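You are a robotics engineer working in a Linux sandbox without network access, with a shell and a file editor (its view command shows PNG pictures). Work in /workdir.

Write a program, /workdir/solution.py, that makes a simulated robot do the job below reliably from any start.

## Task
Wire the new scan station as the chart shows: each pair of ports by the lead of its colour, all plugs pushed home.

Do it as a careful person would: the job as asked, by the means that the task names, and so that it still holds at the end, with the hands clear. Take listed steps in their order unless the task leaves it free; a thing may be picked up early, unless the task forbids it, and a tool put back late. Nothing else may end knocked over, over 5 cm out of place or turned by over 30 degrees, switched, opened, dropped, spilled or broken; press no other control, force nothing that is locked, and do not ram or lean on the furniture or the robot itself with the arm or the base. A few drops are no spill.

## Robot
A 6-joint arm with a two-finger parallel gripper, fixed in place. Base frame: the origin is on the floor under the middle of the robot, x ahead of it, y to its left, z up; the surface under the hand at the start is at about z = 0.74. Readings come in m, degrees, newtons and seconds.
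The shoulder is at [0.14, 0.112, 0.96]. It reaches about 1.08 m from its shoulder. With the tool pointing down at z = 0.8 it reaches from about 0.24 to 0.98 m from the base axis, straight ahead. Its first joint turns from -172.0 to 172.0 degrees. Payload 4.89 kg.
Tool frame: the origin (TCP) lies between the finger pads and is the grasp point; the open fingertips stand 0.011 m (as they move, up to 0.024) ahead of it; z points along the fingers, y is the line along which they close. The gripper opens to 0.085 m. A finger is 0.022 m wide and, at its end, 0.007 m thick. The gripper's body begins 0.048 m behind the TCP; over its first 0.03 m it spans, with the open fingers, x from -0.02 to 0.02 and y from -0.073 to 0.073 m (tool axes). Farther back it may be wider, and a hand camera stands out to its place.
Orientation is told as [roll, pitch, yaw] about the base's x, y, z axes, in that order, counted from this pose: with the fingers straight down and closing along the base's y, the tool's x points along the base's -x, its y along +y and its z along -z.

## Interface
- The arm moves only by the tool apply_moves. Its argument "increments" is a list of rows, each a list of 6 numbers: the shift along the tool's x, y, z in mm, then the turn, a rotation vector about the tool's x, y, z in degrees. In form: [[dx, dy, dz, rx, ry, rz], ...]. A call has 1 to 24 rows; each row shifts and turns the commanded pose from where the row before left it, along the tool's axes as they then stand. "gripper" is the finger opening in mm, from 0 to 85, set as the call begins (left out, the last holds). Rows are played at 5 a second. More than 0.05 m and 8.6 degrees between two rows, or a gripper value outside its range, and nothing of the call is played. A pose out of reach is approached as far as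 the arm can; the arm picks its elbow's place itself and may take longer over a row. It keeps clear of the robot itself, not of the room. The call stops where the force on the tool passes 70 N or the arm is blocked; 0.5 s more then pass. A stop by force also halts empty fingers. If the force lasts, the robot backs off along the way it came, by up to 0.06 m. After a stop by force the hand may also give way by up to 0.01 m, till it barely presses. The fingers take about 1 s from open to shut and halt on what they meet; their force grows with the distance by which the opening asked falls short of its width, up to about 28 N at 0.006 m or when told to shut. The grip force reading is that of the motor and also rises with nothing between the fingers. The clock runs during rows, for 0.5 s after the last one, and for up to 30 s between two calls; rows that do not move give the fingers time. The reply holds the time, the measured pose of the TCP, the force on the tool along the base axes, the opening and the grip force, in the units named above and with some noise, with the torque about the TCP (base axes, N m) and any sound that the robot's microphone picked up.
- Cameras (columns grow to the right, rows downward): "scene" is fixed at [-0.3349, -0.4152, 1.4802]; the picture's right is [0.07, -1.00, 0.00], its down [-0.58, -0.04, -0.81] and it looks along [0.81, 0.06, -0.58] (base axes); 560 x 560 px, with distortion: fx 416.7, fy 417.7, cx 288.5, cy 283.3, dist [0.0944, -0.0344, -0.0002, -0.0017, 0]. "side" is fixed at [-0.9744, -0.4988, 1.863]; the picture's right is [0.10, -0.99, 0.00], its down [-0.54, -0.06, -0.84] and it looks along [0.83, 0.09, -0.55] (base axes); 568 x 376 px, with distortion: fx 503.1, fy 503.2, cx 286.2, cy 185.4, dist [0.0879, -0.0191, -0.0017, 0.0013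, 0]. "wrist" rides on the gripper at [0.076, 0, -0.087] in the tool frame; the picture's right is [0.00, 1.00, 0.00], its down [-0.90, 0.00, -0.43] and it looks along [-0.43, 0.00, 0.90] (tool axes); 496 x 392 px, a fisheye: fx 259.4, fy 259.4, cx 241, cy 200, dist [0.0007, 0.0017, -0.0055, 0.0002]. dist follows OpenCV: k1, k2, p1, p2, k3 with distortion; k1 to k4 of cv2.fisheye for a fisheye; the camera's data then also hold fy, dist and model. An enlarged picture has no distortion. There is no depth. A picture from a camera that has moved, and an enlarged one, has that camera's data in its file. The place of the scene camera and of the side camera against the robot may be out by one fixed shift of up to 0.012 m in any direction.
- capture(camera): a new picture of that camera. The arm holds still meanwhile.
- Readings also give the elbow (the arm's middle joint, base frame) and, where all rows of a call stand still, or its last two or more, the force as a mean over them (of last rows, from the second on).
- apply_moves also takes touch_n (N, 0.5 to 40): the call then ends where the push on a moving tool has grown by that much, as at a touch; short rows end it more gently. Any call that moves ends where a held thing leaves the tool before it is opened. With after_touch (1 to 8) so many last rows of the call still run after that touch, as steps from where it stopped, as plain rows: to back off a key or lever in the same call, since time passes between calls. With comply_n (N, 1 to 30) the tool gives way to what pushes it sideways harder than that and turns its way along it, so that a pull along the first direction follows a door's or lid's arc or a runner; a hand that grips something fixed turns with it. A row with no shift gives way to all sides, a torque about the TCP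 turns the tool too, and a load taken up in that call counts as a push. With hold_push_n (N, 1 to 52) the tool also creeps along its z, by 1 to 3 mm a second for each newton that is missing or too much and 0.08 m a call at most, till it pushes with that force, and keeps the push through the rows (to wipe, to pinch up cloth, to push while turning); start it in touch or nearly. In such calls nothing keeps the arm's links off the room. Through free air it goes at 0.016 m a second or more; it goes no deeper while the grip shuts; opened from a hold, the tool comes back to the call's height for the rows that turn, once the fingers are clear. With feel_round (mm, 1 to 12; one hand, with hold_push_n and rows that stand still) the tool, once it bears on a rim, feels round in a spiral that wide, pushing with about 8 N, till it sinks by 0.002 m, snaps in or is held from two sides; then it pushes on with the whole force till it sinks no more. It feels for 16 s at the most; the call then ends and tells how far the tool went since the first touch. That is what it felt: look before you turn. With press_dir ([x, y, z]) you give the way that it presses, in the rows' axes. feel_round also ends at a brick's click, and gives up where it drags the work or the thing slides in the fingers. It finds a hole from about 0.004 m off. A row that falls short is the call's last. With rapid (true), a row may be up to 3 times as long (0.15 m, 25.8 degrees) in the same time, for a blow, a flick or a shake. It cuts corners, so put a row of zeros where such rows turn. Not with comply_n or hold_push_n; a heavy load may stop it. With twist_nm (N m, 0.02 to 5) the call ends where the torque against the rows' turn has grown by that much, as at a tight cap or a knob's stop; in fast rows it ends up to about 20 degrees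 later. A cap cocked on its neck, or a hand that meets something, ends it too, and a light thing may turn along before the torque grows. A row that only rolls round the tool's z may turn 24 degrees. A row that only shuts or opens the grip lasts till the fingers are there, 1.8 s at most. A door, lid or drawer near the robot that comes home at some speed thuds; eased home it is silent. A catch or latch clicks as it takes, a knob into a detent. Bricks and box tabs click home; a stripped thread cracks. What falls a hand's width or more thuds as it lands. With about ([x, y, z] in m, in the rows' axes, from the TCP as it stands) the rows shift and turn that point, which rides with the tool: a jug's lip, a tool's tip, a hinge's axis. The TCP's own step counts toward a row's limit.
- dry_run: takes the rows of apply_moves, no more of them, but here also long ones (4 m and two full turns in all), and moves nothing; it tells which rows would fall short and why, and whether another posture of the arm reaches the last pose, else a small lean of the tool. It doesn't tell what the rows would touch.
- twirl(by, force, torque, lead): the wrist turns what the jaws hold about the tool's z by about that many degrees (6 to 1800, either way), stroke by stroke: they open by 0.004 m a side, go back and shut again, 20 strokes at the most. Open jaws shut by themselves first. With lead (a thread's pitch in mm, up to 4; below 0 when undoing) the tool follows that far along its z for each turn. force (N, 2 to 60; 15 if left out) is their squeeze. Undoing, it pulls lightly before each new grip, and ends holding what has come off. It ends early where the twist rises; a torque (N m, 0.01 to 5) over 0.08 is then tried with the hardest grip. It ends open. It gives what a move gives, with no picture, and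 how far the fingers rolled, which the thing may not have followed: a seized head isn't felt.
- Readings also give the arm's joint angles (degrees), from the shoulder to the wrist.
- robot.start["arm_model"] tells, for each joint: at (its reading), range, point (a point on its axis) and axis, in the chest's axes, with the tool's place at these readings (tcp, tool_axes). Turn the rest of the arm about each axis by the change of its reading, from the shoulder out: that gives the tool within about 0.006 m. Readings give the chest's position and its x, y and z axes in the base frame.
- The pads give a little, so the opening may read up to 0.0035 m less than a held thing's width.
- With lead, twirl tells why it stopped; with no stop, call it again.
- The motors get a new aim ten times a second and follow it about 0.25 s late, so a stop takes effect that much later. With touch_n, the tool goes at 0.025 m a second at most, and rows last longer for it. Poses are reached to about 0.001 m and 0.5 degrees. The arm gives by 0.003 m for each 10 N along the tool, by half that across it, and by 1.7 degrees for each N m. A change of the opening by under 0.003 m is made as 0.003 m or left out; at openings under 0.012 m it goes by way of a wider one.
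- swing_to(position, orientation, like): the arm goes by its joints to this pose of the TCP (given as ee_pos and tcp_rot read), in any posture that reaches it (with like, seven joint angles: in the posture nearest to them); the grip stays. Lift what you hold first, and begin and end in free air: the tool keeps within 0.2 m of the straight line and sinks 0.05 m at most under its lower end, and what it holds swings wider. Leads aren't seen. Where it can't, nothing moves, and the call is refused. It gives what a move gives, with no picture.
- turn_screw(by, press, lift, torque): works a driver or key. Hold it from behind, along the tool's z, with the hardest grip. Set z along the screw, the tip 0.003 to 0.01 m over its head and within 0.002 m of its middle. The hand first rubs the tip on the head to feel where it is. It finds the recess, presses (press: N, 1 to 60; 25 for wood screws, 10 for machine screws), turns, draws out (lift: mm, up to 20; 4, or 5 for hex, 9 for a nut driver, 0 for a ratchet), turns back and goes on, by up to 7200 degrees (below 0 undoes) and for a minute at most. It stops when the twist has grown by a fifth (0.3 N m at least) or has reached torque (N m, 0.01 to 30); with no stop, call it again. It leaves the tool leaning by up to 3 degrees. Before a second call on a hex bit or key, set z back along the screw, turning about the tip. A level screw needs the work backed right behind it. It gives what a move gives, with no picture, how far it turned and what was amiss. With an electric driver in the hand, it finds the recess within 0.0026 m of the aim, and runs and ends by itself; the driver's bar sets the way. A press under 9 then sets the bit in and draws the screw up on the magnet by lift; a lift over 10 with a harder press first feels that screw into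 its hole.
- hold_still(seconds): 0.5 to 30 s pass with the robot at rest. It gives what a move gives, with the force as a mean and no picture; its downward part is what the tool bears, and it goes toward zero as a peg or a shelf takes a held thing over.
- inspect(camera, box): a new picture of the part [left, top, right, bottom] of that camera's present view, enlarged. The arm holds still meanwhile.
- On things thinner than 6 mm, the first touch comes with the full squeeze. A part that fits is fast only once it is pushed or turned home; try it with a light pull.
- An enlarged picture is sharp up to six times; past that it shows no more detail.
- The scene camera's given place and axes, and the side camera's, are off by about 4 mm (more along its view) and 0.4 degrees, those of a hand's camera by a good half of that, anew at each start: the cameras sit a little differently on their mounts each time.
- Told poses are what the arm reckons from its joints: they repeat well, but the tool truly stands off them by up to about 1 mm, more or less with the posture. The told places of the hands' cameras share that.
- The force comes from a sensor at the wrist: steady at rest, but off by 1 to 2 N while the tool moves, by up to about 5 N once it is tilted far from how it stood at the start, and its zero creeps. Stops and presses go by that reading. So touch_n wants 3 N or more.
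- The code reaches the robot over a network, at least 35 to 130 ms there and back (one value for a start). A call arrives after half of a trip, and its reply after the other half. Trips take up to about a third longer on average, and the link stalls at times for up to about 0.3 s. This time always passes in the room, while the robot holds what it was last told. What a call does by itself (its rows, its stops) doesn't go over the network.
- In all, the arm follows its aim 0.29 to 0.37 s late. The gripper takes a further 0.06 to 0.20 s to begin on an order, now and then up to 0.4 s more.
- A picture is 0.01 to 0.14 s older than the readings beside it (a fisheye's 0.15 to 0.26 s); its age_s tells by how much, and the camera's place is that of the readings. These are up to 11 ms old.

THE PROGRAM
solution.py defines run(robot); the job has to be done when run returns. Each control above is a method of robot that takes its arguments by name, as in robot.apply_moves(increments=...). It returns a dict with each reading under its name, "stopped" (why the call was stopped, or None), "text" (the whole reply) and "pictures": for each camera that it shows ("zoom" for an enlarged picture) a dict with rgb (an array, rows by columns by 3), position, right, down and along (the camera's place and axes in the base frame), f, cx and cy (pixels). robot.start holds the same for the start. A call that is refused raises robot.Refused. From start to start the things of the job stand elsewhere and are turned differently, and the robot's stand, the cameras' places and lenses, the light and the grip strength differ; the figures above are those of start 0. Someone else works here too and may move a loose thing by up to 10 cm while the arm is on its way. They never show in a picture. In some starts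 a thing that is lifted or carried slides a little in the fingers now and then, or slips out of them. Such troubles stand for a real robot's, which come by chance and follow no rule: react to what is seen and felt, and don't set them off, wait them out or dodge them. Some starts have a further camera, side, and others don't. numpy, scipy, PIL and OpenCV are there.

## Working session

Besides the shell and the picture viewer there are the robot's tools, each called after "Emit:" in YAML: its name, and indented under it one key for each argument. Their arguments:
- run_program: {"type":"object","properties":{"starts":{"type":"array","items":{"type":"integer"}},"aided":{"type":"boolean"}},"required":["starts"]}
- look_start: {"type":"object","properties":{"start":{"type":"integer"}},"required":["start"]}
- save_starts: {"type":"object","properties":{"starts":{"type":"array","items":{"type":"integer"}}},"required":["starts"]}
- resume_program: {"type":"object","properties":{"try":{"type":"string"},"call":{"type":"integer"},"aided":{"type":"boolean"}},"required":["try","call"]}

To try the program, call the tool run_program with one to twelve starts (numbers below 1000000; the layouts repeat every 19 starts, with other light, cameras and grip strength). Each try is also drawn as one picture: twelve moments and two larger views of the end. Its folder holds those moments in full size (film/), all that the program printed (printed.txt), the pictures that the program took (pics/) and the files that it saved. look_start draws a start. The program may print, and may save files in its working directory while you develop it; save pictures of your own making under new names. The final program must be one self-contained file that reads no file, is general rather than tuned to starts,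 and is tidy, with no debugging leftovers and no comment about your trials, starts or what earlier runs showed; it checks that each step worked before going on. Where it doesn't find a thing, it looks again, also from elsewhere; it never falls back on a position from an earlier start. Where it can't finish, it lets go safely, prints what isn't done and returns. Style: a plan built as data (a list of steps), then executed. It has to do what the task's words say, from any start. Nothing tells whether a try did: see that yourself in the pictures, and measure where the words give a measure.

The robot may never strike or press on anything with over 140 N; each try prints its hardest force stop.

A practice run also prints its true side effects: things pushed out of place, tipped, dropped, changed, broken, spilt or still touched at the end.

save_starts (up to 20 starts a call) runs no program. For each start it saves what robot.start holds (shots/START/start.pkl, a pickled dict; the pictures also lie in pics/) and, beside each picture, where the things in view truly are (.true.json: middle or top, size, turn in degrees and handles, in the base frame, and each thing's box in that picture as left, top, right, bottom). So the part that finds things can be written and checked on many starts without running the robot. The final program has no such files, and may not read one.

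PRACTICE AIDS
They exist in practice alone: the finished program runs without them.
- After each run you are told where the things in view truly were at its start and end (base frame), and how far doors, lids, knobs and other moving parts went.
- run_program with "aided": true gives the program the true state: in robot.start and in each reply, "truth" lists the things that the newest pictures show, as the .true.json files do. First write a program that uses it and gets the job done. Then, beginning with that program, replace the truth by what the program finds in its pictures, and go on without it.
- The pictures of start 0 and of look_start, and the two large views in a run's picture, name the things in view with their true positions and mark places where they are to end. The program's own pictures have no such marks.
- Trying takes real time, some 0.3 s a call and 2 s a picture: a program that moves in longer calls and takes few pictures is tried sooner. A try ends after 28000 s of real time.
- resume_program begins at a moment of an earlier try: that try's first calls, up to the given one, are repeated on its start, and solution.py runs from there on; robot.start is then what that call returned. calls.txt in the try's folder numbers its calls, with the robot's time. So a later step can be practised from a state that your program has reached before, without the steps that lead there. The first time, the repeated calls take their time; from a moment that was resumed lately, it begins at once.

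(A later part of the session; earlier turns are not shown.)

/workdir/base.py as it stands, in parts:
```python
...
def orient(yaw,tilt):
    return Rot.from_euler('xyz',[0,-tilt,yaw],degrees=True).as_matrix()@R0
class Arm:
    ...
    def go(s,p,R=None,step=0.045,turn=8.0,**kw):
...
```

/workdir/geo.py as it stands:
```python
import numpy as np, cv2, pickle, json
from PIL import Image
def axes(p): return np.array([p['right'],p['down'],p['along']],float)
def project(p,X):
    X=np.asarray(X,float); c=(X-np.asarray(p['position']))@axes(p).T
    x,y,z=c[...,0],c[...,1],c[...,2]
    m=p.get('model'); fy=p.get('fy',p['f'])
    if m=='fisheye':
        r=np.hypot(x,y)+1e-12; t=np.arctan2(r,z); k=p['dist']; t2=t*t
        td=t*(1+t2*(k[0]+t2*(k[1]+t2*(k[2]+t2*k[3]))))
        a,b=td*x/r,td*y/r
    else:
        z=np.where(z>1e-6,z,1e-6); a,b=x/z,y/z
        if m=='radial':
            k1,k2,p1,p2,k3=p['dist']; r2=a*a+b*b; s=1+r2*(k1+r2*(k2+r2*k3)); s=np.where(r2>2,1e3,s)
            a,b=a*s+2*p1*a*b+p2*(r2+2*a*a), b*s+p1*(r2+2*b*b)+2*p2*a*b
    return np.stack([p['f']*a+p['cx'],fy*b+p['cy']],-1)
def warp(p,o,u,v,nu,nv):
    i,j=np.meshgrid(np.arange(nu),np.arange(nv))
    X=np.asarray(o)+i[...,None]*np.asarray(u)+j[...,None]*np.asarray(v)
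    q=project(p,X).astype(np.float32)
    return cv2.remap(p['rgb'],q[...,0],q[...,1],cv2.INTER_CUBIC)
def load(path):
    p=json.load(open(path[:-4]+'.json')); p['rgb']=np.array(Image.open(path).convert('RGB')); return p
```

Emit:
run_program:
  starts: [0]
  aided: true

```text
start 0: the program ran to its end; ended at 23 s after 36 calls; force stops 0; side effects: none; picture: runs/002_start0/film.png
truly, at the start (base frame, m): black lead middle [0.766, 0.007, 0.743]; black plug middle [0.89, -0.04, 0.746], turned -128.0 degrees; black plug middle [0.841, -0.103, 0.746], turned -128.0 degrees; blue lead middle [0.649, -0.04, 0.742]; blue plug middle [0.726, -0.149, 0.745], turned -162.0 degrees; blue plug middle [0.65, -0.173, 0.745], turned -162.0 degrees; red lead middle [0.467, -0.255, 0.745]; red plug middle [0.591, -0.331, 0.746], turned -129.0 degrees; red plug middle [0.514, -0.364, 0.746], turned -130.0 degrees; green lead middle [0.42, -0.225, 0.742]; green plug middle [0.551, -0.25, 0.745], turned -119.0 degrees; green plug middle [0.514, -0.321, 0.745], turned -118.0 degrees; yellow lead middle [0.374, -0.353, 0.743]; yellow plug middle [0.453, -0.458, 0.747], turned -159.0 degrees; yellow plug middle [0.382, -0.491, 0.747], turned -162.0 degrees; white lead middle [0.186, -0.532, 0.742]
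truly, at the end (base frame, m): black lead middle [0.766, 0.007, 0.743]; black plug middle [0.89, -0.04, 0.746], turned -128.0 degrees; black plug middle [0.841, -0.103, 0.746], turned -128.0 degrees; blue lead middle [0.649, -0.04, 0.742]; blue plug middle [0.726, -0.149, 0.745], turned -162.0 degrees; blue plug middle [0.65, -0.173, 0.745], turned -162.0 degrees; red lead middle [0.467, -0.255, 0.745]; red plug middle [0.591, -0.331, 0.746], turned -129.0 degrees; red plug middle [0.514, -0.364, 0.746], turned -130.0 degrees; green lead middle [0.42, -0.225, 0.742]; green plug middle [0.551, -0.25, 0.745], turned -119.0 degrees; green plug middle [0.514, -0.321, 0.745], turned -118.0 degrees; yellow lead middle [0.374, -0.353, 0.743]; yellow plug middle [0.453, -0.458, 0.747], turned -159.0 degrees; yellow plug middle [0.382, -0.491, 0.747], turned -162.0 degrees; white lead middle [0.186, -0.532, 0.742]
go [ 0.5275 -0.3105  1.09  ] err [ 0.1 -0.4 -0.5] [0.07 0.07 0.1 ] None [0.6, -1.5, 0.5] []
time: 2.1
ee_pos: [0.5276, -0.3109, 1.0895]
tcp_rot: [0.0, -14.9, -45.6]
ft_force: [0.6, -1.5, 0.5]
wrist_torque: [0.2, 0.11, 0.02]
gripper_width: 0.0853
grasp_force: 0.0
joint angles: [-47.6, 0.5, 0.0, 102.3, 117.7, 89.5, -2.0]
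elbow: [0.068, 0.0019, 1.3849]
joints allow a turn about the tool's z of: [170.0, -170.0]
chest position: [0.0, -0.0002, 0.96]
chest axes: [[1.0, 0.0, 0.0], [0.0, 1.0, 0.0001], [0.0, -0.0001, 1.0]]
taken
2.23 times; it has an f, cx and cy of its own
{'position': array([ 0.4607, -0.2432,  1.153 ]), 'right': array([ 0.7142,  0.7   , -0.0027]), 'down': array([ 0.5338, -0.5421,  0.649 ]), 'along': array([ 0.4528, -0.4649, -0.7608]), 'f': 577.5, 'cx': 222.9, 'cy': 300.5, 'age_s': 0.236, 'rgb': (496, 496, 3)}
go [ 0.841  -0.1163  0.84  ] err [ 0.2 -0.8  0.2] [-0.13 -0.01 -0.16] None [1.7, -2.6, 1.8] []
go [ 0.748  -0.2071  0.84  ] err [ 0.2 -0.2  0.2] [-0.13 -0.01 -0.16] None [2.2, -2.3, 1.7] []
go [ 0.6549 -0.2979  0.84  ] err [ 0.5 -0.4  0.1] [-0.01 -0.13 -0.04] None [2.2, -2.0, 1.7] []
go [ 0.5834 -0.3677  0.84  ] err [ 0.2 -0.5  0.4] [-0.01 -0.13 -0.04] None [2.2, -2.5, 1.4] []
go [ 0.4903 -0.4585  0.84  ] err [0.3 0.6 0.4] [-0.01 -0.13 -0.04] None [2.1, -2.3, 1.7] []
go [ 0.4259 -0.5214  0.84  ] err [-0.2  0.1  0.2] [ 0.06 -0.06 -0.04] None [2.3, -2.3, 1.8] []
go [ 0.3472 -0.5982  0.84  ] err [-0.2 -0.2  0.1] [ 0.06 -0.06 -0.04] None [2.0, -2.2, 1.4] []
go [ 0.382 -0.491  0.8  ] err [0.7 0.2 1. ] [-0.16  0.16 -0.1 ] None [0.3, -0.6, 0.1] []
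go [ 0.514 -0.321  0.8  ] err [0.5 0.  0.3] [-0.18  0.09  0.2 ] None [0.4, -0.3, 0.0] []
go [ 0.514 -0.364  0.8  ] err [ 0.6  0.  -0.3] [ 0.06  0.08 -0.1 ] None [0.2, 0.3, 0.4] []
go [ 0.5  -0.3   0.95] err [ 0.7 -0.2  0. ] [ 0.   0.  -0.1] None [0.3, -0.7, -0.3] []
```

```bash
cd /workdir; ls runs/002_start0 runs/002_start0/pics runs/002_start0/film; cat runs/002_start0/calls.txt | head -20; cat > mont.py <<'EOF'
import sys
from PIL import Image, ImageDraw
def mont(files,out,cols=3,scale=1):
    ims=[Image.open(f).convert('RGB') if isinstance(f,str) else Image.fromarray(f).convert('RGB') for f in files]
    if scale!=1: ims=[i.resize((int(i.width*scale),int(i.height*scale)),Image.LANCZOS) for i in ims]
    W=max(i.width for i in ims);H=max(i.height for i in ims)
    o=Image.new('RGB',(W*min(cols,len(ims)),H*((len(ims)+cols-1)//cols)))
    d=ImageDraw.Draw(o)
    for k,i in enumerate(ims):
        o.paste(i,((k%cols)*W,(k//cols)*H))
        if isinstance(files[k],str): d.text(((k%cols)*W+3,(k//cols)*H+3),files[k].split('/')[-1],fill=(255,0,255))
    o.save(out)
if __name__=='__main__':
    mont(sys.argv[4:],sys.argv[1],int(sys.argv[2]),float(sys.argv[3]))
EOF
python3 mont.py tmp/a.png 4 1 $(ls runs/002_start0/pics/*zoom.png | head -12); python3 mont.py tmp/b.png 4 0.8 $(ls runs/002_start0/pics/*wrist.png)
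```

```text
runs/002_start0:
calls.txt
film
film.png
pics
printed.txt
solution.py

runs/002_start0/film:
00_0s.png
01_0s.png
02_6s.png
03_6s.png
04_11s.png
05_11s.png
06_15s.png
07_15s.png
08_21s.png
09_21s.png
10_23s.png
11_23s.png

runs/002_start0/pics:
000_scene.json
000_scene.png
000_side.json
000_side.png
000_wrist.json
000_wrist.png
002_wrist.json
002_wrist.png
003_zoom.json
003_zoom.png
006_wrist.json
006_wrist.png
007_zoom.json
007_zoom.png
009_wrist.json
009_wrist.png
010_zoom.json
010_zoom.png
012_wrist.json
012_wrist.png
013_zoom.json
013_zoom.png
016_wrist.json
016_wrist.png
017_zoom.json
017_zoom.png
019_wrist.json
019_wrist.png
020_zoom.json
020_zoom.png
022_wrist.json
022_wrist.png
023_zoom.json
023_zoom.png
025_wrist.json
025_wrist.png
026_zoom.json
026_zoom.png
027_scene.json
027_scene.png
028_zoom.json
028_zoom.png
030_wrist.json
030_wrist.png
031_zoom.json
031_zoom.png
033_wrist.json
033_wrist.png
034_zoom.json
034_zoom.png
037_wrist.json
037_wrist.png
038_zoom.json
038_zoom.png
1 2.1 s apply_moves
2 2.2 s capture
3 2.2 s inspect
4 5.8 s apply_moves
5 5.9 s capture
6 6.0 s inspect
7 8.1 s apply_moves
8 8.2 s capture
9 8.3 s inspect
10 9.6 s apply_moves
11 9.7 s capture
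12 9.7 s inspect
13 11.0 s apply_moves
14 11.1 s capture
15 11.2 s inspect
16 12.5 s apply_moves
17 12.6 s capture
18 12.6 s inspect
19 13.7 s apply_moves
20 13.8 s capture
```

View /workdir/tmp/a.png

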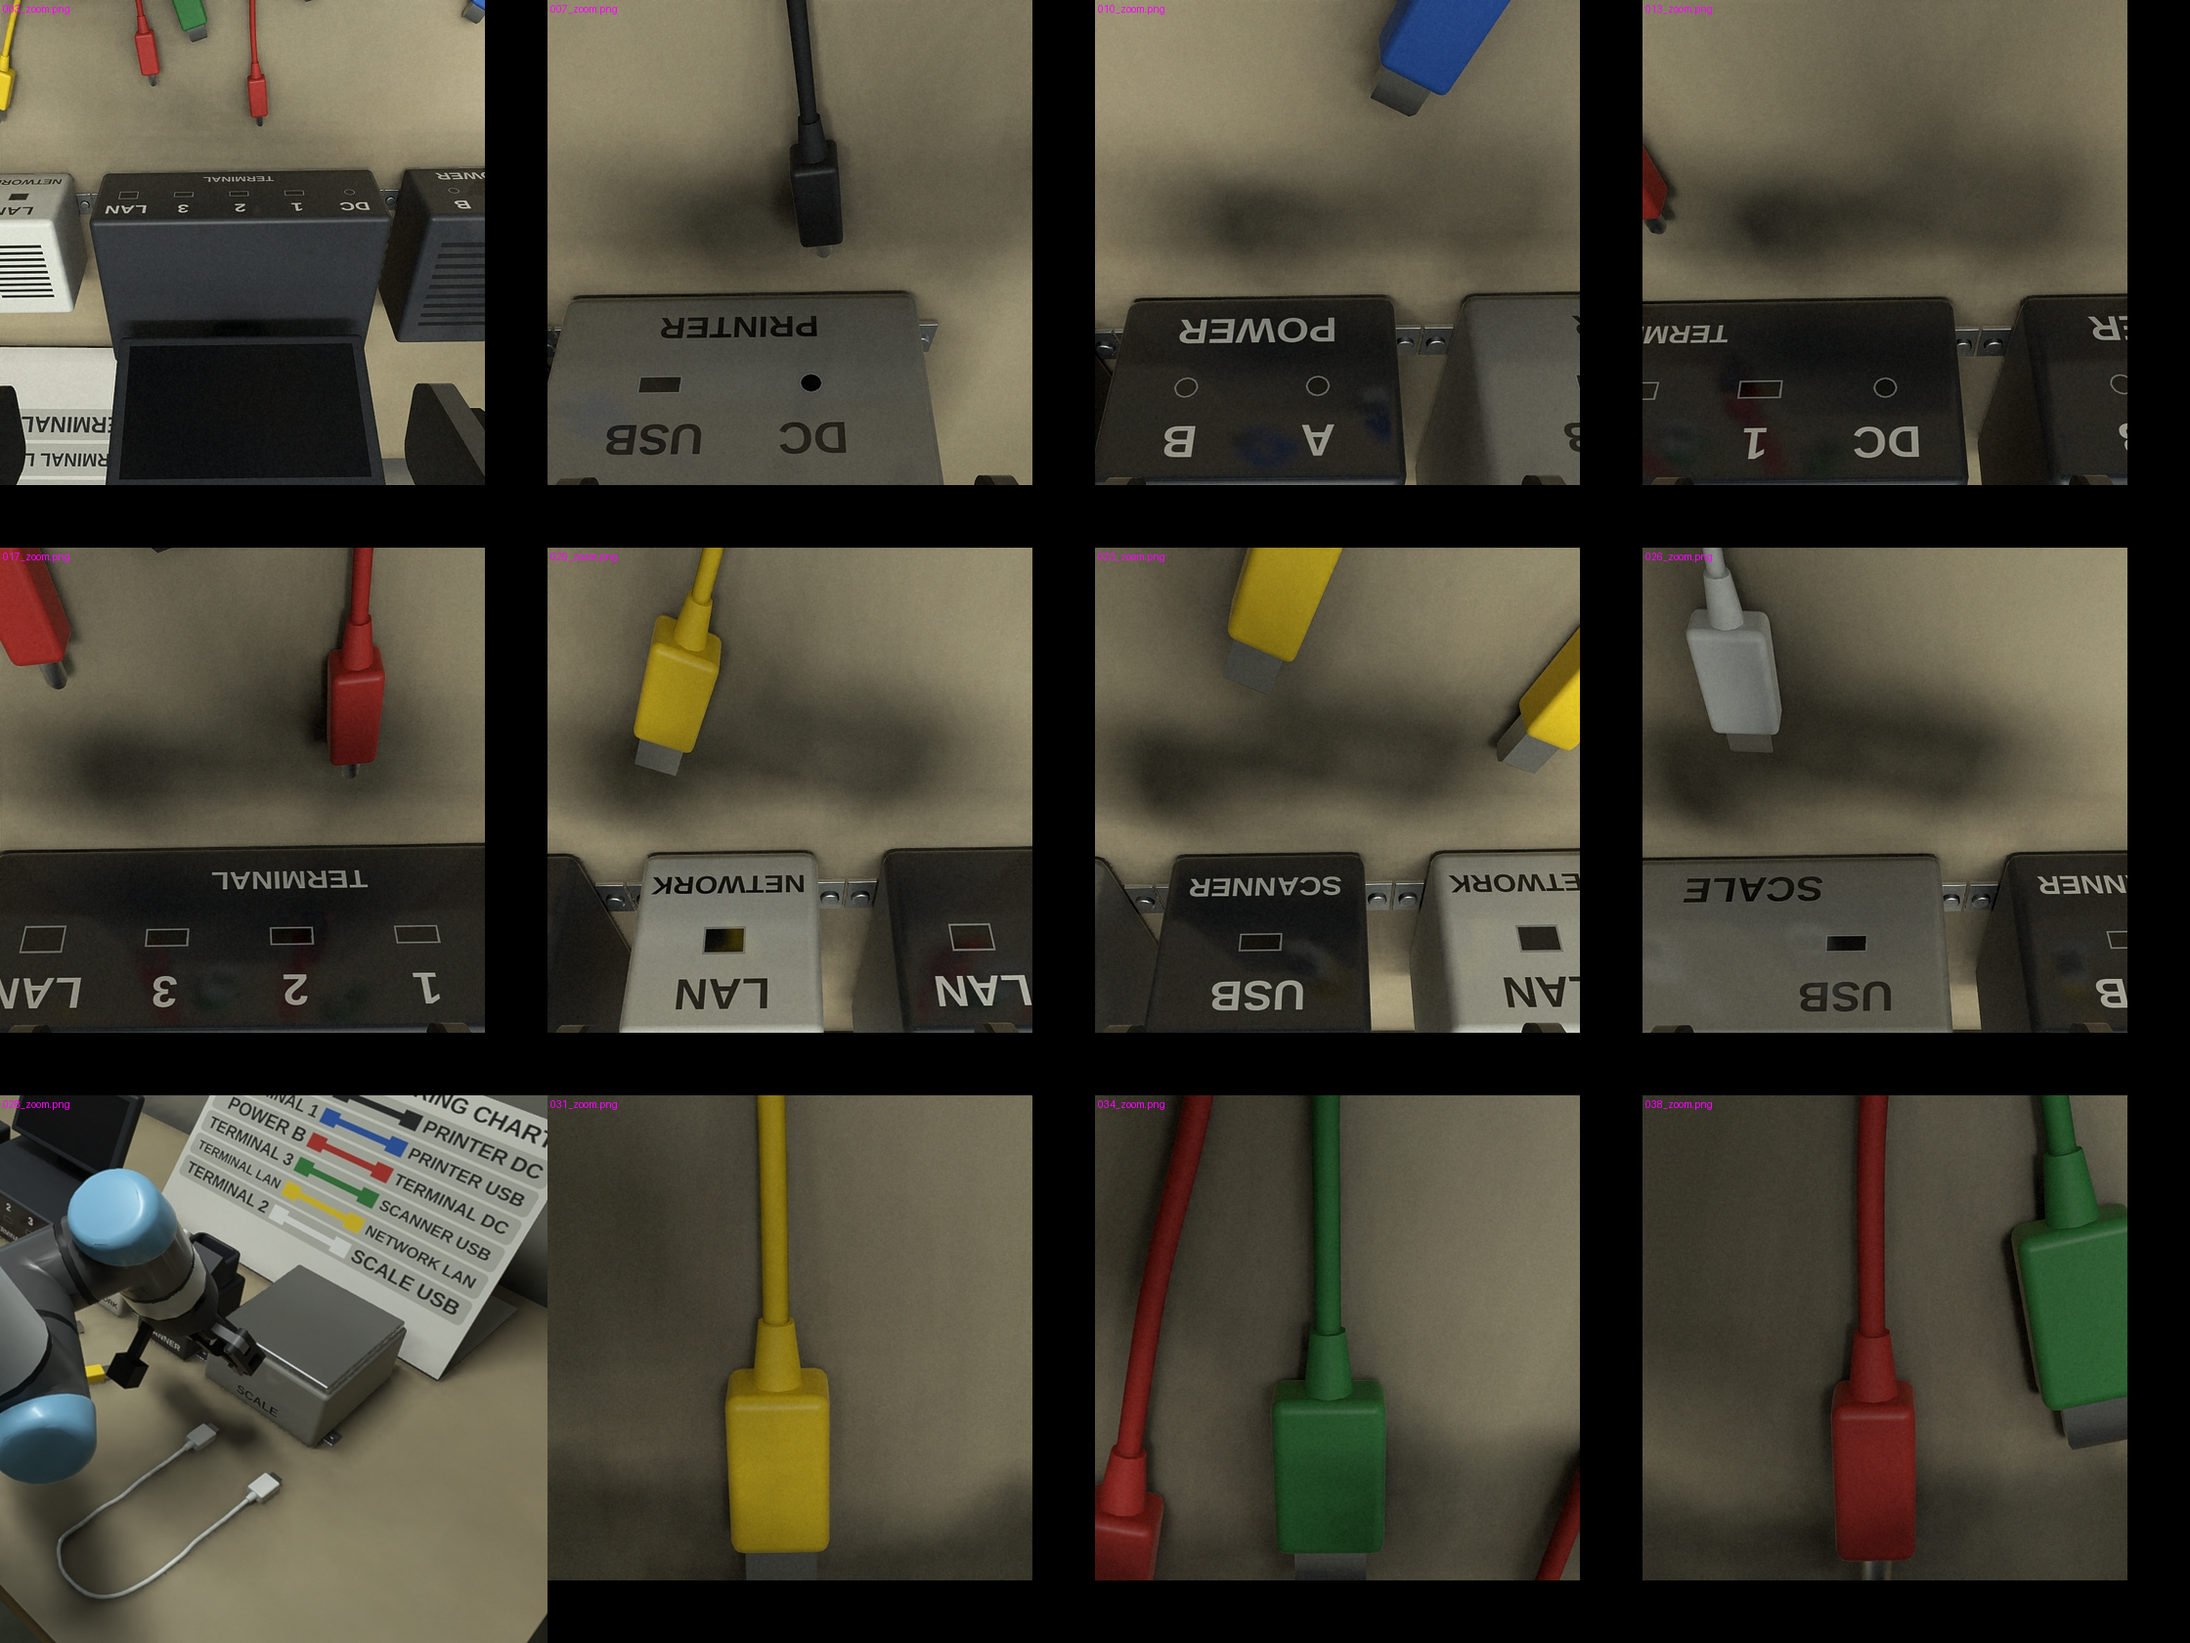

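View /workdir/tmp/b.png

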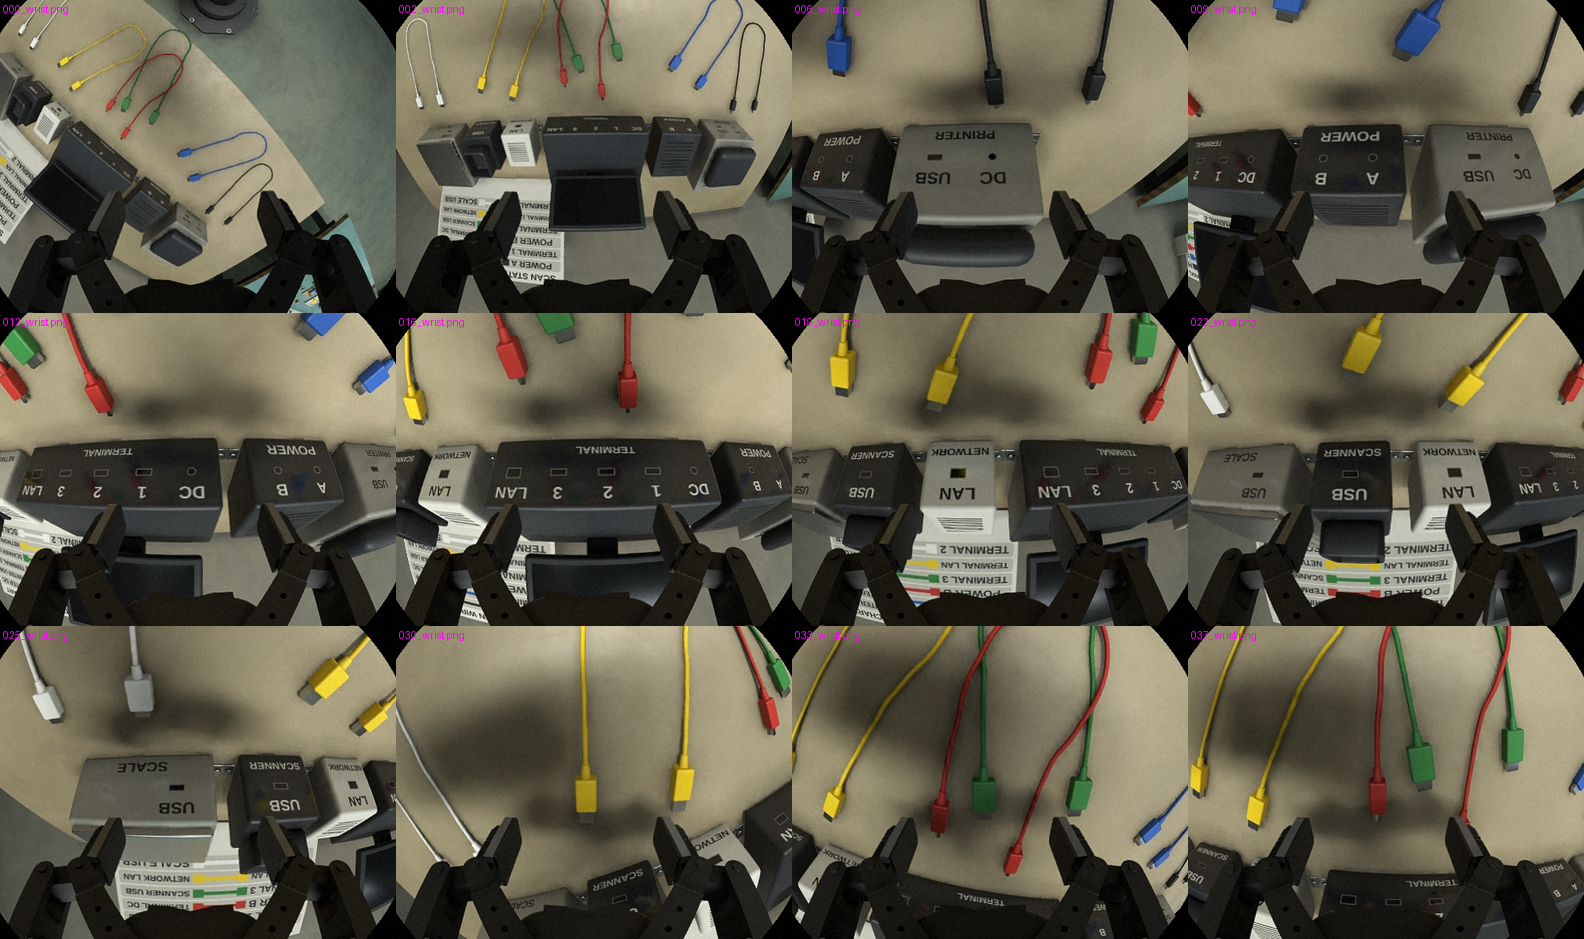

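```bash
cd /workdir; cat > t1.py <<'EOF'
from geo import *
import glob
from scipy.optimize import least_squares
d='runs/002_start0/pics/'
o=np.array([0.94,-0.1175,0.74]); yaw=-45.7
def frame(yaw):
    f=np.array([np.cos(np.radians(yaw)),np.sin(np.radians(yaw)),0]); return f,np.array([f[1],-f[0],0])
up=np.array([0,0,1.])
W=[load(d+f'{n:03d}_wrist.png') for n in [6,9,12,16,19,22,25]]
S=[0.07,0.2,0.33,0.43,0.56,0.65,0.76]
def rect(p,dd,yaw,s0,s1,res=0.0005,h0=0.008,h1=0.06):
    f,rt=frame(yaw)
    return warp(p,o+f*dd+rt*s0+up*h1,rt*res,-up*res,int((s1-s0)/res),int((h1-h0)/res))
for i in range(6):
    m=(S[i]+S[i+1])/2
    sc=[]
    for dd in np.arange(-0.02,0.02,0.0005):
        a,b=[cv2.cvtColor(rect(W[j],dd,yaw,m-0.07,m+0.07),cv2.COLOR_RGB2GRAY).astype(np.float32) for j in (i,i+1)]
        a,b=[x-cv2.GaussianBlur(x,(0,0),6) for x in (a,b)]
        sc.append((np.corrcoef(a.ravel(),b.ravel())[0,1],dd))
    print(m,max(sc))
EOF
python3 t1.py
```

```text
0.135 (np.float64(0.15207146133490462), np.float64(0.01450000000000003))
0.265 (np.float64(0.09094933199435636), np.float64(-0.016999999999999998))
0.38 (np.float64(0.17331757370957582), np.float64(-0.006499999999999988))
0.495 (np.float64(0.15203941064750787), np.float64(0.019000000000000034))
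0.605 (np.float64(0.17088728784113363), np.float64(-0.010499999999999992))
0.7050000000000001 (np.float64(0.23842172686560595), np.float64(-0.02))
```

```bash
cd /workdir; cat >> geo.py <<'EOF'
def rays(p,uv):
    uv=np.asarray(uv,float); m=p.get('model'); fy=p.get('fy',p['f'])
    a=(uv[...,0]-p['cx'])/p['f']; b=(uv[...,1]-p['cy'])/fy
    if m=='fisheye':
        td=np.hypot(a,b)+1e-12; t=td.copy(); k=p['dist']
        for _ in range(8):
            t2=t*t; t=td/(1+t2*(k[0]+t2*(k[1]+t2*(k[2]+t2*k[3]))))
        c=np.stack([np.sin(t)*a/td,np.sin(t)*b/td,np.cos(t)],-1)
    else:
        if m=='radial':
            k1,k2,p1,p2,k3=p['dist']; a0,b0=a,b
            for _ in range(10):
                r2=a*a+b*b; s=1+r2*(k1+r2*(k2+r2*k3))
                a,b=(a0-2*p1*a*b-p2*(r2+2*a*a))/s,(b0-p1*(r2+2*b*b)-2*p2*a*b)/s
        c=np.stack([a,b,np.ones_like(a)],-1); c/=np.linalg.norm(c,axis=-1,keepdims=True)
    return c@axes(p)
def tri(obs):
    A=np.zeros((3,3));b=np.zeros(3)
    for p,uv in obs:
        d=rays(p,uv); M=np.eye(3)-np.outer(d,d); A+=M; b+=M@np.asarray(p['position'])
    X=np.linalg.solve(A,b)
    return X,[np.round(project(p,X)-uv,1) for p,uv in obs]
EOF
cat > t1.py <<'EOF'
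from geo import *
d='runs/002_start0/pics/'
Z={n:load(d+f'{n:03d}_zoom.png') for n in [3,7,10,13,17,20,23,26]}
k=2240/2212
def px(n,x,y):
    i=[3,7,10,13,17,20,23,26].index(n); return Z[n],np.array([x*k-560*(i%4),y*k-560*(i//4)])
o=np.array([0.94,-0.1175,0.74]); yaw=-45.7
f=np.array([np.cos(np.radians(yaw)),np.sin(np.radians(yaw)),0]); rt=np.array([f[1],-f[0],0])
for name,obs in dict(B=[px(10,1198,391),px(3,458,192),px(13,2142,388)],DC=[px(13,1904,391),px(3,353,194)],t1=[px(13,1777,393),px(17,421,943),px(3,297,194)],t2=[px(17,294,944),px(3,241,195)],t3=[px(17,169,946),px(3,186,196)],lan=[px(17,44,948),px(20,981,945),px(3,130,197)],net=[px(20,731,949),px(23,1555,947),px(3,19,198)]).items():
    X,e=tri(obs); print(name,np.round([(X-o)@rt,(X-o)@f,X[2]-.74],4),e)
print(Z[7])
EOF
python3 t1.py | cut -c1-300 | head -9
```

```text
B [ 0.2522 -0.027   0.0376] [array([-2.8, -3.3]), array([1.5, 1.4]), array([-0.5,  0. ])]
DC [ 0.3311 -0.0261  0.0379] [array([-1.9, -0.8]), array([0.9, 0.3])]
t1 [ 0.3729 -0.0265  0.0387] [array([-1.6, -1.3]), array([-1.4,  0.8]), array([1.3, 0.2])]
t2 [ 0.4149 -0.0255  0.0382] [array([-2.4,  0.1]), array([ 1. , -0.1])]
t3 [ 0.4564 -0.0241  0.038 ] [array([-1.8, -0.3]), array([0.8, 0.2])]
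lan [ 0.4986 -0.0229  0.0374] [array([-1.4, -2.1]), array([-0.9,  2.3]), array([ 0.9, -0. ])]
net [ 0.5825 -0.0227  0.0379] [array([0.3, 0.1]), array([-1.4,  1.6]), array([ 0.4, -0.8])]
{'position': [0.7633, -0.0373, 0.8667], 'right': [0.7181, 0.6959, -0.0023], 'down': [0.3435, -0.3515, 0.8709], 'along': [0.6053, -0.6262, -0.4915], 'f': 546.3, 'cx': 247.8, 'cy': 399.3, 'age_s': 0.238, 'rgb': array([[[144, 133, 108],
        [144, 136, 109],
```

```bash
cd /workdir; cat >> base.py <<'EOF'
CAM=np.array([0.076,0,-0.087]); LOOK=np.array([-0.43,0,0.9])/np.hypot(.43,.9)
def view_from(a,target,yaw,tilt,dist,**kw):
    R=orient(yaw,tilt); p=np.asarray(target)-R@LOOK*dist-R@CAM
    return a.go(p,R,**kw)
EOF
cat base.py > solution.py; cat >> solution.py <<'EOF'
def run(robot):
    a=Arm(robot)
    for p,y in [((0.382,-0.491,0.747),-72),((0.65,-0.173,0.745),-72),((0.514,-0.364,0.746),-40)]:
        view_from(a,p,y,-25.5,0.16)
        robot.inspect(camera='wrist',box=[191,150,291,250])
        a.go(a.p+[0,0,0.06])
        view_from(a,p,y+70,15,0.18)
        robot.inspect(camera='wrist',box=[191,150,291,250])
        a.go(a.p+[0,0,0.06])
    a.go([0.45,-0.35,0.95],orient(-90,0),gripper=0)
    robot.hold_still(seconds=1)
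    robot.capture(camera='wrist')
    robot.inspect(camera='wrist',box=[181,200,301,320])
    robot.inspect(camera='scene',box=[150,50,400,300])
    r=a.go([0.45,-0.35,0.95],orient(0,0),gripper=30)
    robot.inspect(camera='scene',box=[150,50,400,300])
    robot.capture(camera='wrist')
    o=np.array([0.922,-0.099,0.74]); yaw=-45.2
    f=np.array([np.cos(np.radians(yaw)),np.sin(np.radians(yaw)),0]); rt=np.array([f[1],-f[0],0]); up=np.array([0,0,1.])
    a.go(a.p,a.R,gripper=85)
    for s in [0.08,0.27,0.41,0.55,0.74]:
        for dy,tl,dist in [(0,40,0.24),(30,20,0.22),(-30,20,0.22)]:
            view_from(a,o+rt*s+up*0.04,yaw+dy,tl,dist)
            robot.inspect(camera='wrist',box=[131,90,351,310])
EOF
```

```text
(no output)
```

Emit:
run_program:
  starts: [0]

```text
start 0: the program ran to its end; ended at 68 s after 57 calls; force stops 0; side effects: none; picture: runs/003_start0/film.png
truly, at the start (base frame, m): black lead middle [0.766, 0.007, 0.743]; black plug middle [0.89, -0.04, 0.746], turned -128.0 degrees; black plug middle [0.841, -0.103, 0.746], turned -128.0 degrees; blue lead middle [0.649, -0.04, 0.742]; blue plug middle [0.726, -0.149, 0.745], turned -162.0 degrees; blue plug middle [0.65, -0.173, 0.745], turned -162.0 degrees; red lead middle [0.467, -0.255, 0.745]; red plug middle [0.591, -0.331, 0.746], turned -129.0 degrees; red plug middle [0.514, -0.364, 0.746], turned -130.0 degrees; green lead middle [0.42, -0.225, 0.742]; green plug middle [0.551, -0.25, 0.745], turned -119.0 degrees; green plug middle [0.514, -0.321, 0.745], turned -118.0 degrees; yellow lead middle [0.374, -0.353, 0.743]; yellow plug middle [0.453, -0.458, 0.747], turned -159.0 degrees; yellow plug middle [0.382, -0.491, 0.747], turned -162.0 degrees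; white lead middle [0.186, -0.532, 0.742]
truly, at the end (base frame, m): black lead middle [0.766, 0.007, 0.743]; black plug middle [0.89, -0.04, 0.746], turned -128.0 degrees; black plug middle [0.841, -0.103, 0.746], turned -128.0 degrees; blue lead middle [0.649, -0.04, 0.742]; blue plug middle [0.726, -0.149, 0.745], turned -162.0 degrees; blue plug middle [0.65, -0.173, 0.745], turned -162.0 degrees; red lead middle [0.467, -0.255, 0.745]; red plug middle [0.591, -0.331, 0.746], turned -129.0 degrees; red plug middle [0.514, -0.364, 0.746], turned -130.0 degrees; green lead middle [0.42, -0.225, 0.742]; green plug middle [0.551, -0.25, 0.745], turned -119.0 degrees; green plug middle [0.514, -0.321, 0.745], turned -118.0 degrees; yellow lead middle [0.374, -0.353, 0.743]; yellow plug middle [0.453, -0.458, 0.747], turned -159.0 degrees; yellow plug middle [0.382, -0.491, 0.747], turned -162.0 degrees; white lead middle [0.186, -0.532, 0.742]
 err [ 0.2 -0.  -0.6] [ 0.09 -0.1   0.13] None [0.8, -1.6, 0.4] []
go [ 0.6596 -0.2025  0.7938] err [ 0.2 -1.   0.3] [-0.03  0.09  0.24] None [-0.6, 0.8, -1.8] []
go [ 0.6596 -0.2025  0.8538] err [-0.2 -0.7  1. ] [-0.03  0.09  0.24] None [-0.4, 1.2, -2.1] []
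go [ 0.629  -0.1723  0.8174] err [0.1 0.2 0.4] [0.01 0.2  0.  ] None [0.6, -1.9, 0.3] []
go [ 0.629  -0.1723  0.8774] err [0.1 0.1 0.6] [-0.1   0.   -0.13] None [0.4, -1.6, 0.3] []
go [ 0.5378 -0.384   0.7948] err [-0.7 -0.4 -0.3] [ 0.07 -0.06  0.16] None [-0.2, 1.7, -1.9] []
go [ 0.5378 -0.384   0.8548] err [-0.2 -0.2 -0.1] [ 0.   -0.13 -0.24] None [0.0, 1.8, -1.7] []
go [ 0.4958 -0.3745  0.8184] err [0.5 0.2 0.2] [ 0.07 -0.31  0.27] None [0.1, -1.3, 0.0] []
go [ 0.4958 -0.3745  0.8784] err [ 0.5 -0.1 -0.1] [ 0.07 -0.31  0.07] None [-0.2, -1.0, -0.2] []
go [ 0.45 -0.35  0.95] err [-0.7 -1.   0.4] [ 0.2 -0.3 -0.1] None [0.5, -0.2, -0.3] []
go [ 0.45 -0.35  0.95] err [-0.5 -0.3  0.3] [ 0.3 -0.1 -0.2] None [0.0, -0.2, -0.3] []
go [ 0.45 -0.35  0.95] err [-0.5 -0.3  0.4] [ 0.3 -0.1 -0.3] None [0.1, -0.2, -0.3] []
go [ 0.7917 -0.0814  0.8616] err [-0.2 -0.3  0.5] [ 0.23 -0.09 -0.11] None [2.1, -2.7, 1.8] []
go [ 0.8113 -0.1407  0.8783] err [-0.1 -1.1  1.5] [ 0.09 -0.02  0.13] None [0.7, -2.0, 0.9] []
go [ 0.851  -0.1014  0.8783] err [ 0.  -0.8  1.1] [ 0.14 -0.16 -0.03] None [0.7, -1.1, 0.8] []
go [ 0.6569 -0.2152  0.8616] err [-0.  -0.6  0.8] [-0.02 -0.12  0.06] None [2.4, -2.6, 1.6] []
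go [ 0.6765 -0.2746  0.8783] err [-0.  -0.7  0.8] [-0.  -0.   0.1] None [0.8, -1.5, 0.6] []
go [ 0.7162 -0.2353  0.8783] err [-0.5 -0.9  0.3] [-0.07 -0.12 -0.07] None [0.8, -0.9, 0.3] []
go [ 0.5576 -0.3139  0.8616] err [-0.1 -0.6  0.2] [ 0.27 -0.27  0.02] None [2.2, -2.5, 1.5] []
go [ 0.5772 -0.3733  0.8783] err [-1.  -0.6  0.1] [ 0.09 -0.02  0.03] None [0.9, -1.6, 0.4] []
go [ 0.6168 -0.3339  0.8783] err [-0.9 -0.9  0.3] [ 0.17  0.14 -0.23] None [1.4, -1.1, 1.0] []
go [ 0.4582 -0.4125  0.8616] err [-0.6 -0.3  0.1] [-0.16 -0.27 -0.04] None [2.4, -2.3, 1.6] []
go [ 0.4778 -0.4719  0.8783] err [-0.8 -0.7  0.3] [ 0.15 -0.15 -0.13] None [0.4, -1.7, 0.8] []
go [ 0.5175 -0.4326  0.8783] err [-1.  -0.6 -0.1] [ 0.07 -0.27 -0.1 ] None [0.8, -1.4, 0.8] []
go [ 0.3234 -0.5464  0.8616] err [-1.  -0.4 -0.1] [ 0.13  0.02 -0.14] None [2.7, -2.3, 2.2] []
go [ 0.343  -0.6058  0.8783] err [-1.1 -0.4 -0.7] [-0.  -0.  -0.1] None [0.5, -1.6, 0.5] []
go [ 0.3827 -0.5664  0.8783] err [-1.7 -0.6 -0.3] [ 0.14 -0.16 -0.03] None [1.1, -1.2, 0.8] []
```

```bash
cd /workdir; ls runs/003_start0/pics/*.png | tr '\n' ' '; python3 mont.py tmp/a.png 4 0.85 $(ls runs/003_start0/pics/*.png | sed -n 4,14p)
```

```text
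runs/003_start0/pics/000_scene.png runs/003_start0/pics/000_side.png runs/003_start0/pics/000_wrist.png runs/003_start0/pics/002_zoom.png runs/003_start0/pics/006_zoom.png runs/003_start0/pics/010_zoom.png runs/003_start0/pics/013_zoom.png runs/003_start0/pics/017_zoom.png runs/003_start0/pics/021_zoom.png runs/003_start0/pics/026_wrist.png runs/003_start0/pics/027_zoom.png runs/003_start0/pics/028_zoom.png runs/003_start0/pics/030_zoom.png runs/003_start0/pics/031_wrist.png runs/003_start0/pics/035_zoom.png runs/003_start0/pics/038_zoom.png runs/003_start0/pics/040_zoom.png runs/003_start0/pics/042_zoom.png runs/003_start0/pics/045_zoom.png runs/003_start0/pics/047_zoom.png runs/003_start0/pics/049_zoom.png runs/003_start0/pics/052_zoom.png runs/003_start0/pics/054_zoom.png runs/003_start0/pics/056_zoom.png runs/003_start0/pics/059_zoom.png runs/003_start0/pics/061_zoom.png runs/003_start0/pics/063_zoom.png runs/003_start0/pics/066_zoom.png runs/003_start0/pics/068_zoom.png 
```

View /workdir/tmp/a.png

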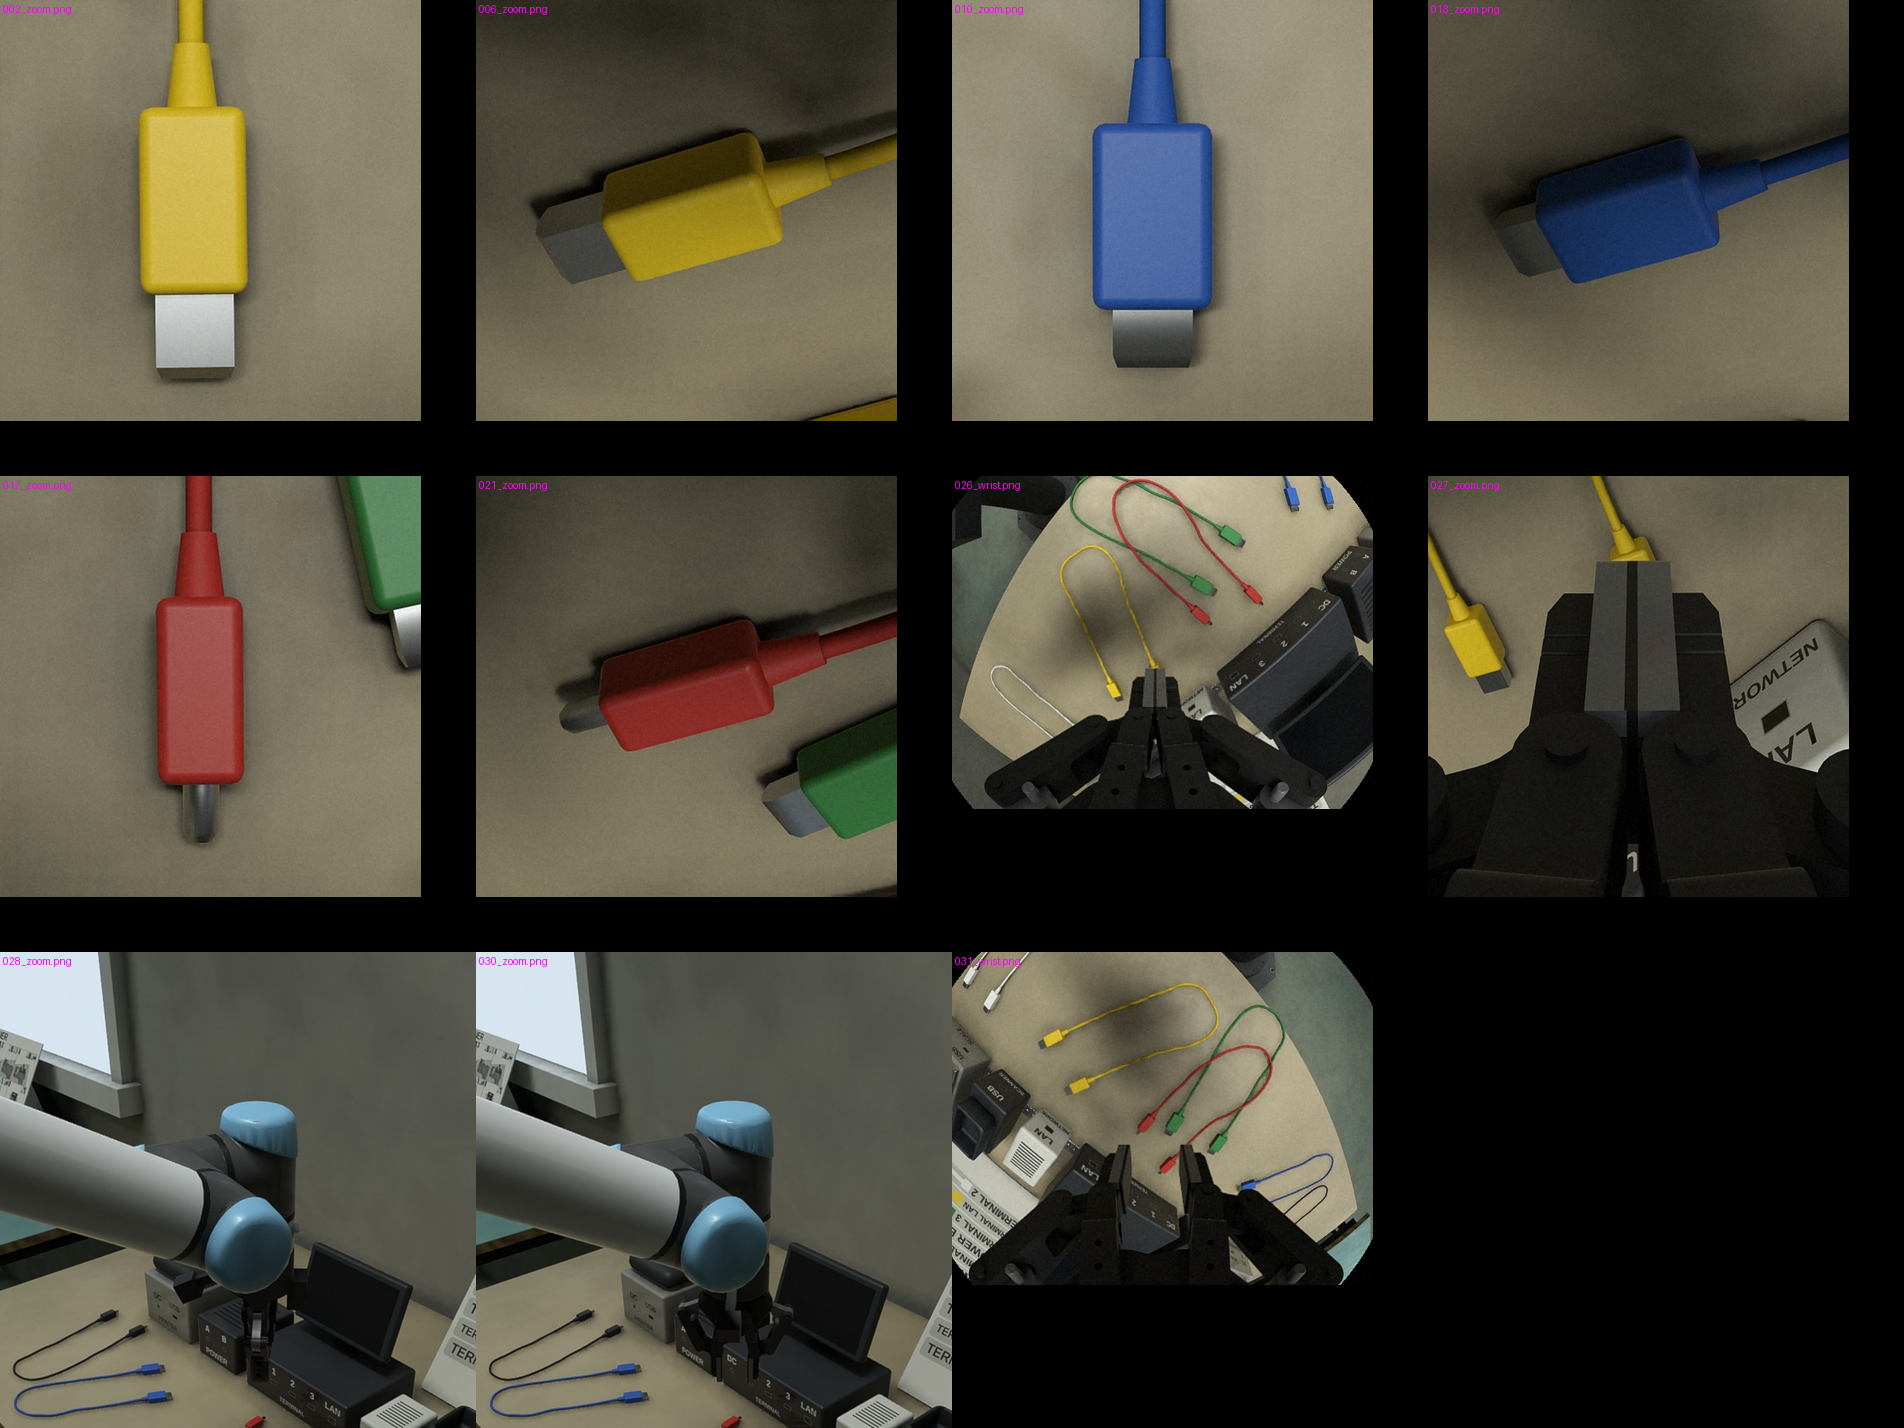

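```bash
cd /workdir; cat > t1.py <<'EOF'
from geo import *
import glob
d='runs/003_start0/pics/'
o=np.array([0.922,-0.099,0.74]); yaw=-45.0
f=np.array([np.cos(np.radians(yaw)),np.sin(np.radians(yaw)),0]); rt=np.array([f[1],-f[0],0]); up=np.array([0,0,1.])
fs=sorted(glob.glob(d+'*zoom.png'))[-15:]
res=0.00045
rows=[]
for k in range(3):
    acc=np.zeros((int(0.14/res),int(0.9/res),3),np.uint8)
    S=[0.08,0.27,0.41,0.55,0.74]; cut=[-0.02,0.17,0.34,0.48,0.64,0.88]
    for j in range(5):
        p=load(fs[j*3+k]); w=warp(p,o-rt*0.02+up*0.13,rt*res,-up*res,acc.shape[1],acc.shape[0])
        a,b=int((cut[j]+.02)/res),int((cut[j+1]+.02)/res); acc[:,a:b]=w[:,a:b]
    acc=np.clip(acc*1.6,0,255).astype(np.uint8)
    for s in np.arange(0,0.88,0.05):
        x=int((s+.02)/res); cv2.line(acc,(x,0),(x,12),(255,0,255)); cv2.putText(acc,f'{s*1000:.0f}',(x+2,20),0,0.4,(255,0,255))
    for h in np.arange(0,0.13,0.02):
        y=int((0.13-h)/res); cv2.line(acc,(0,y),(12,y),(255,0,255))
    rows.append(acc)
Image.fromarray(np.vstack(rows)).save('tmp/a.png')
EOF
python3 t1.py
```

```text
(no output)
```

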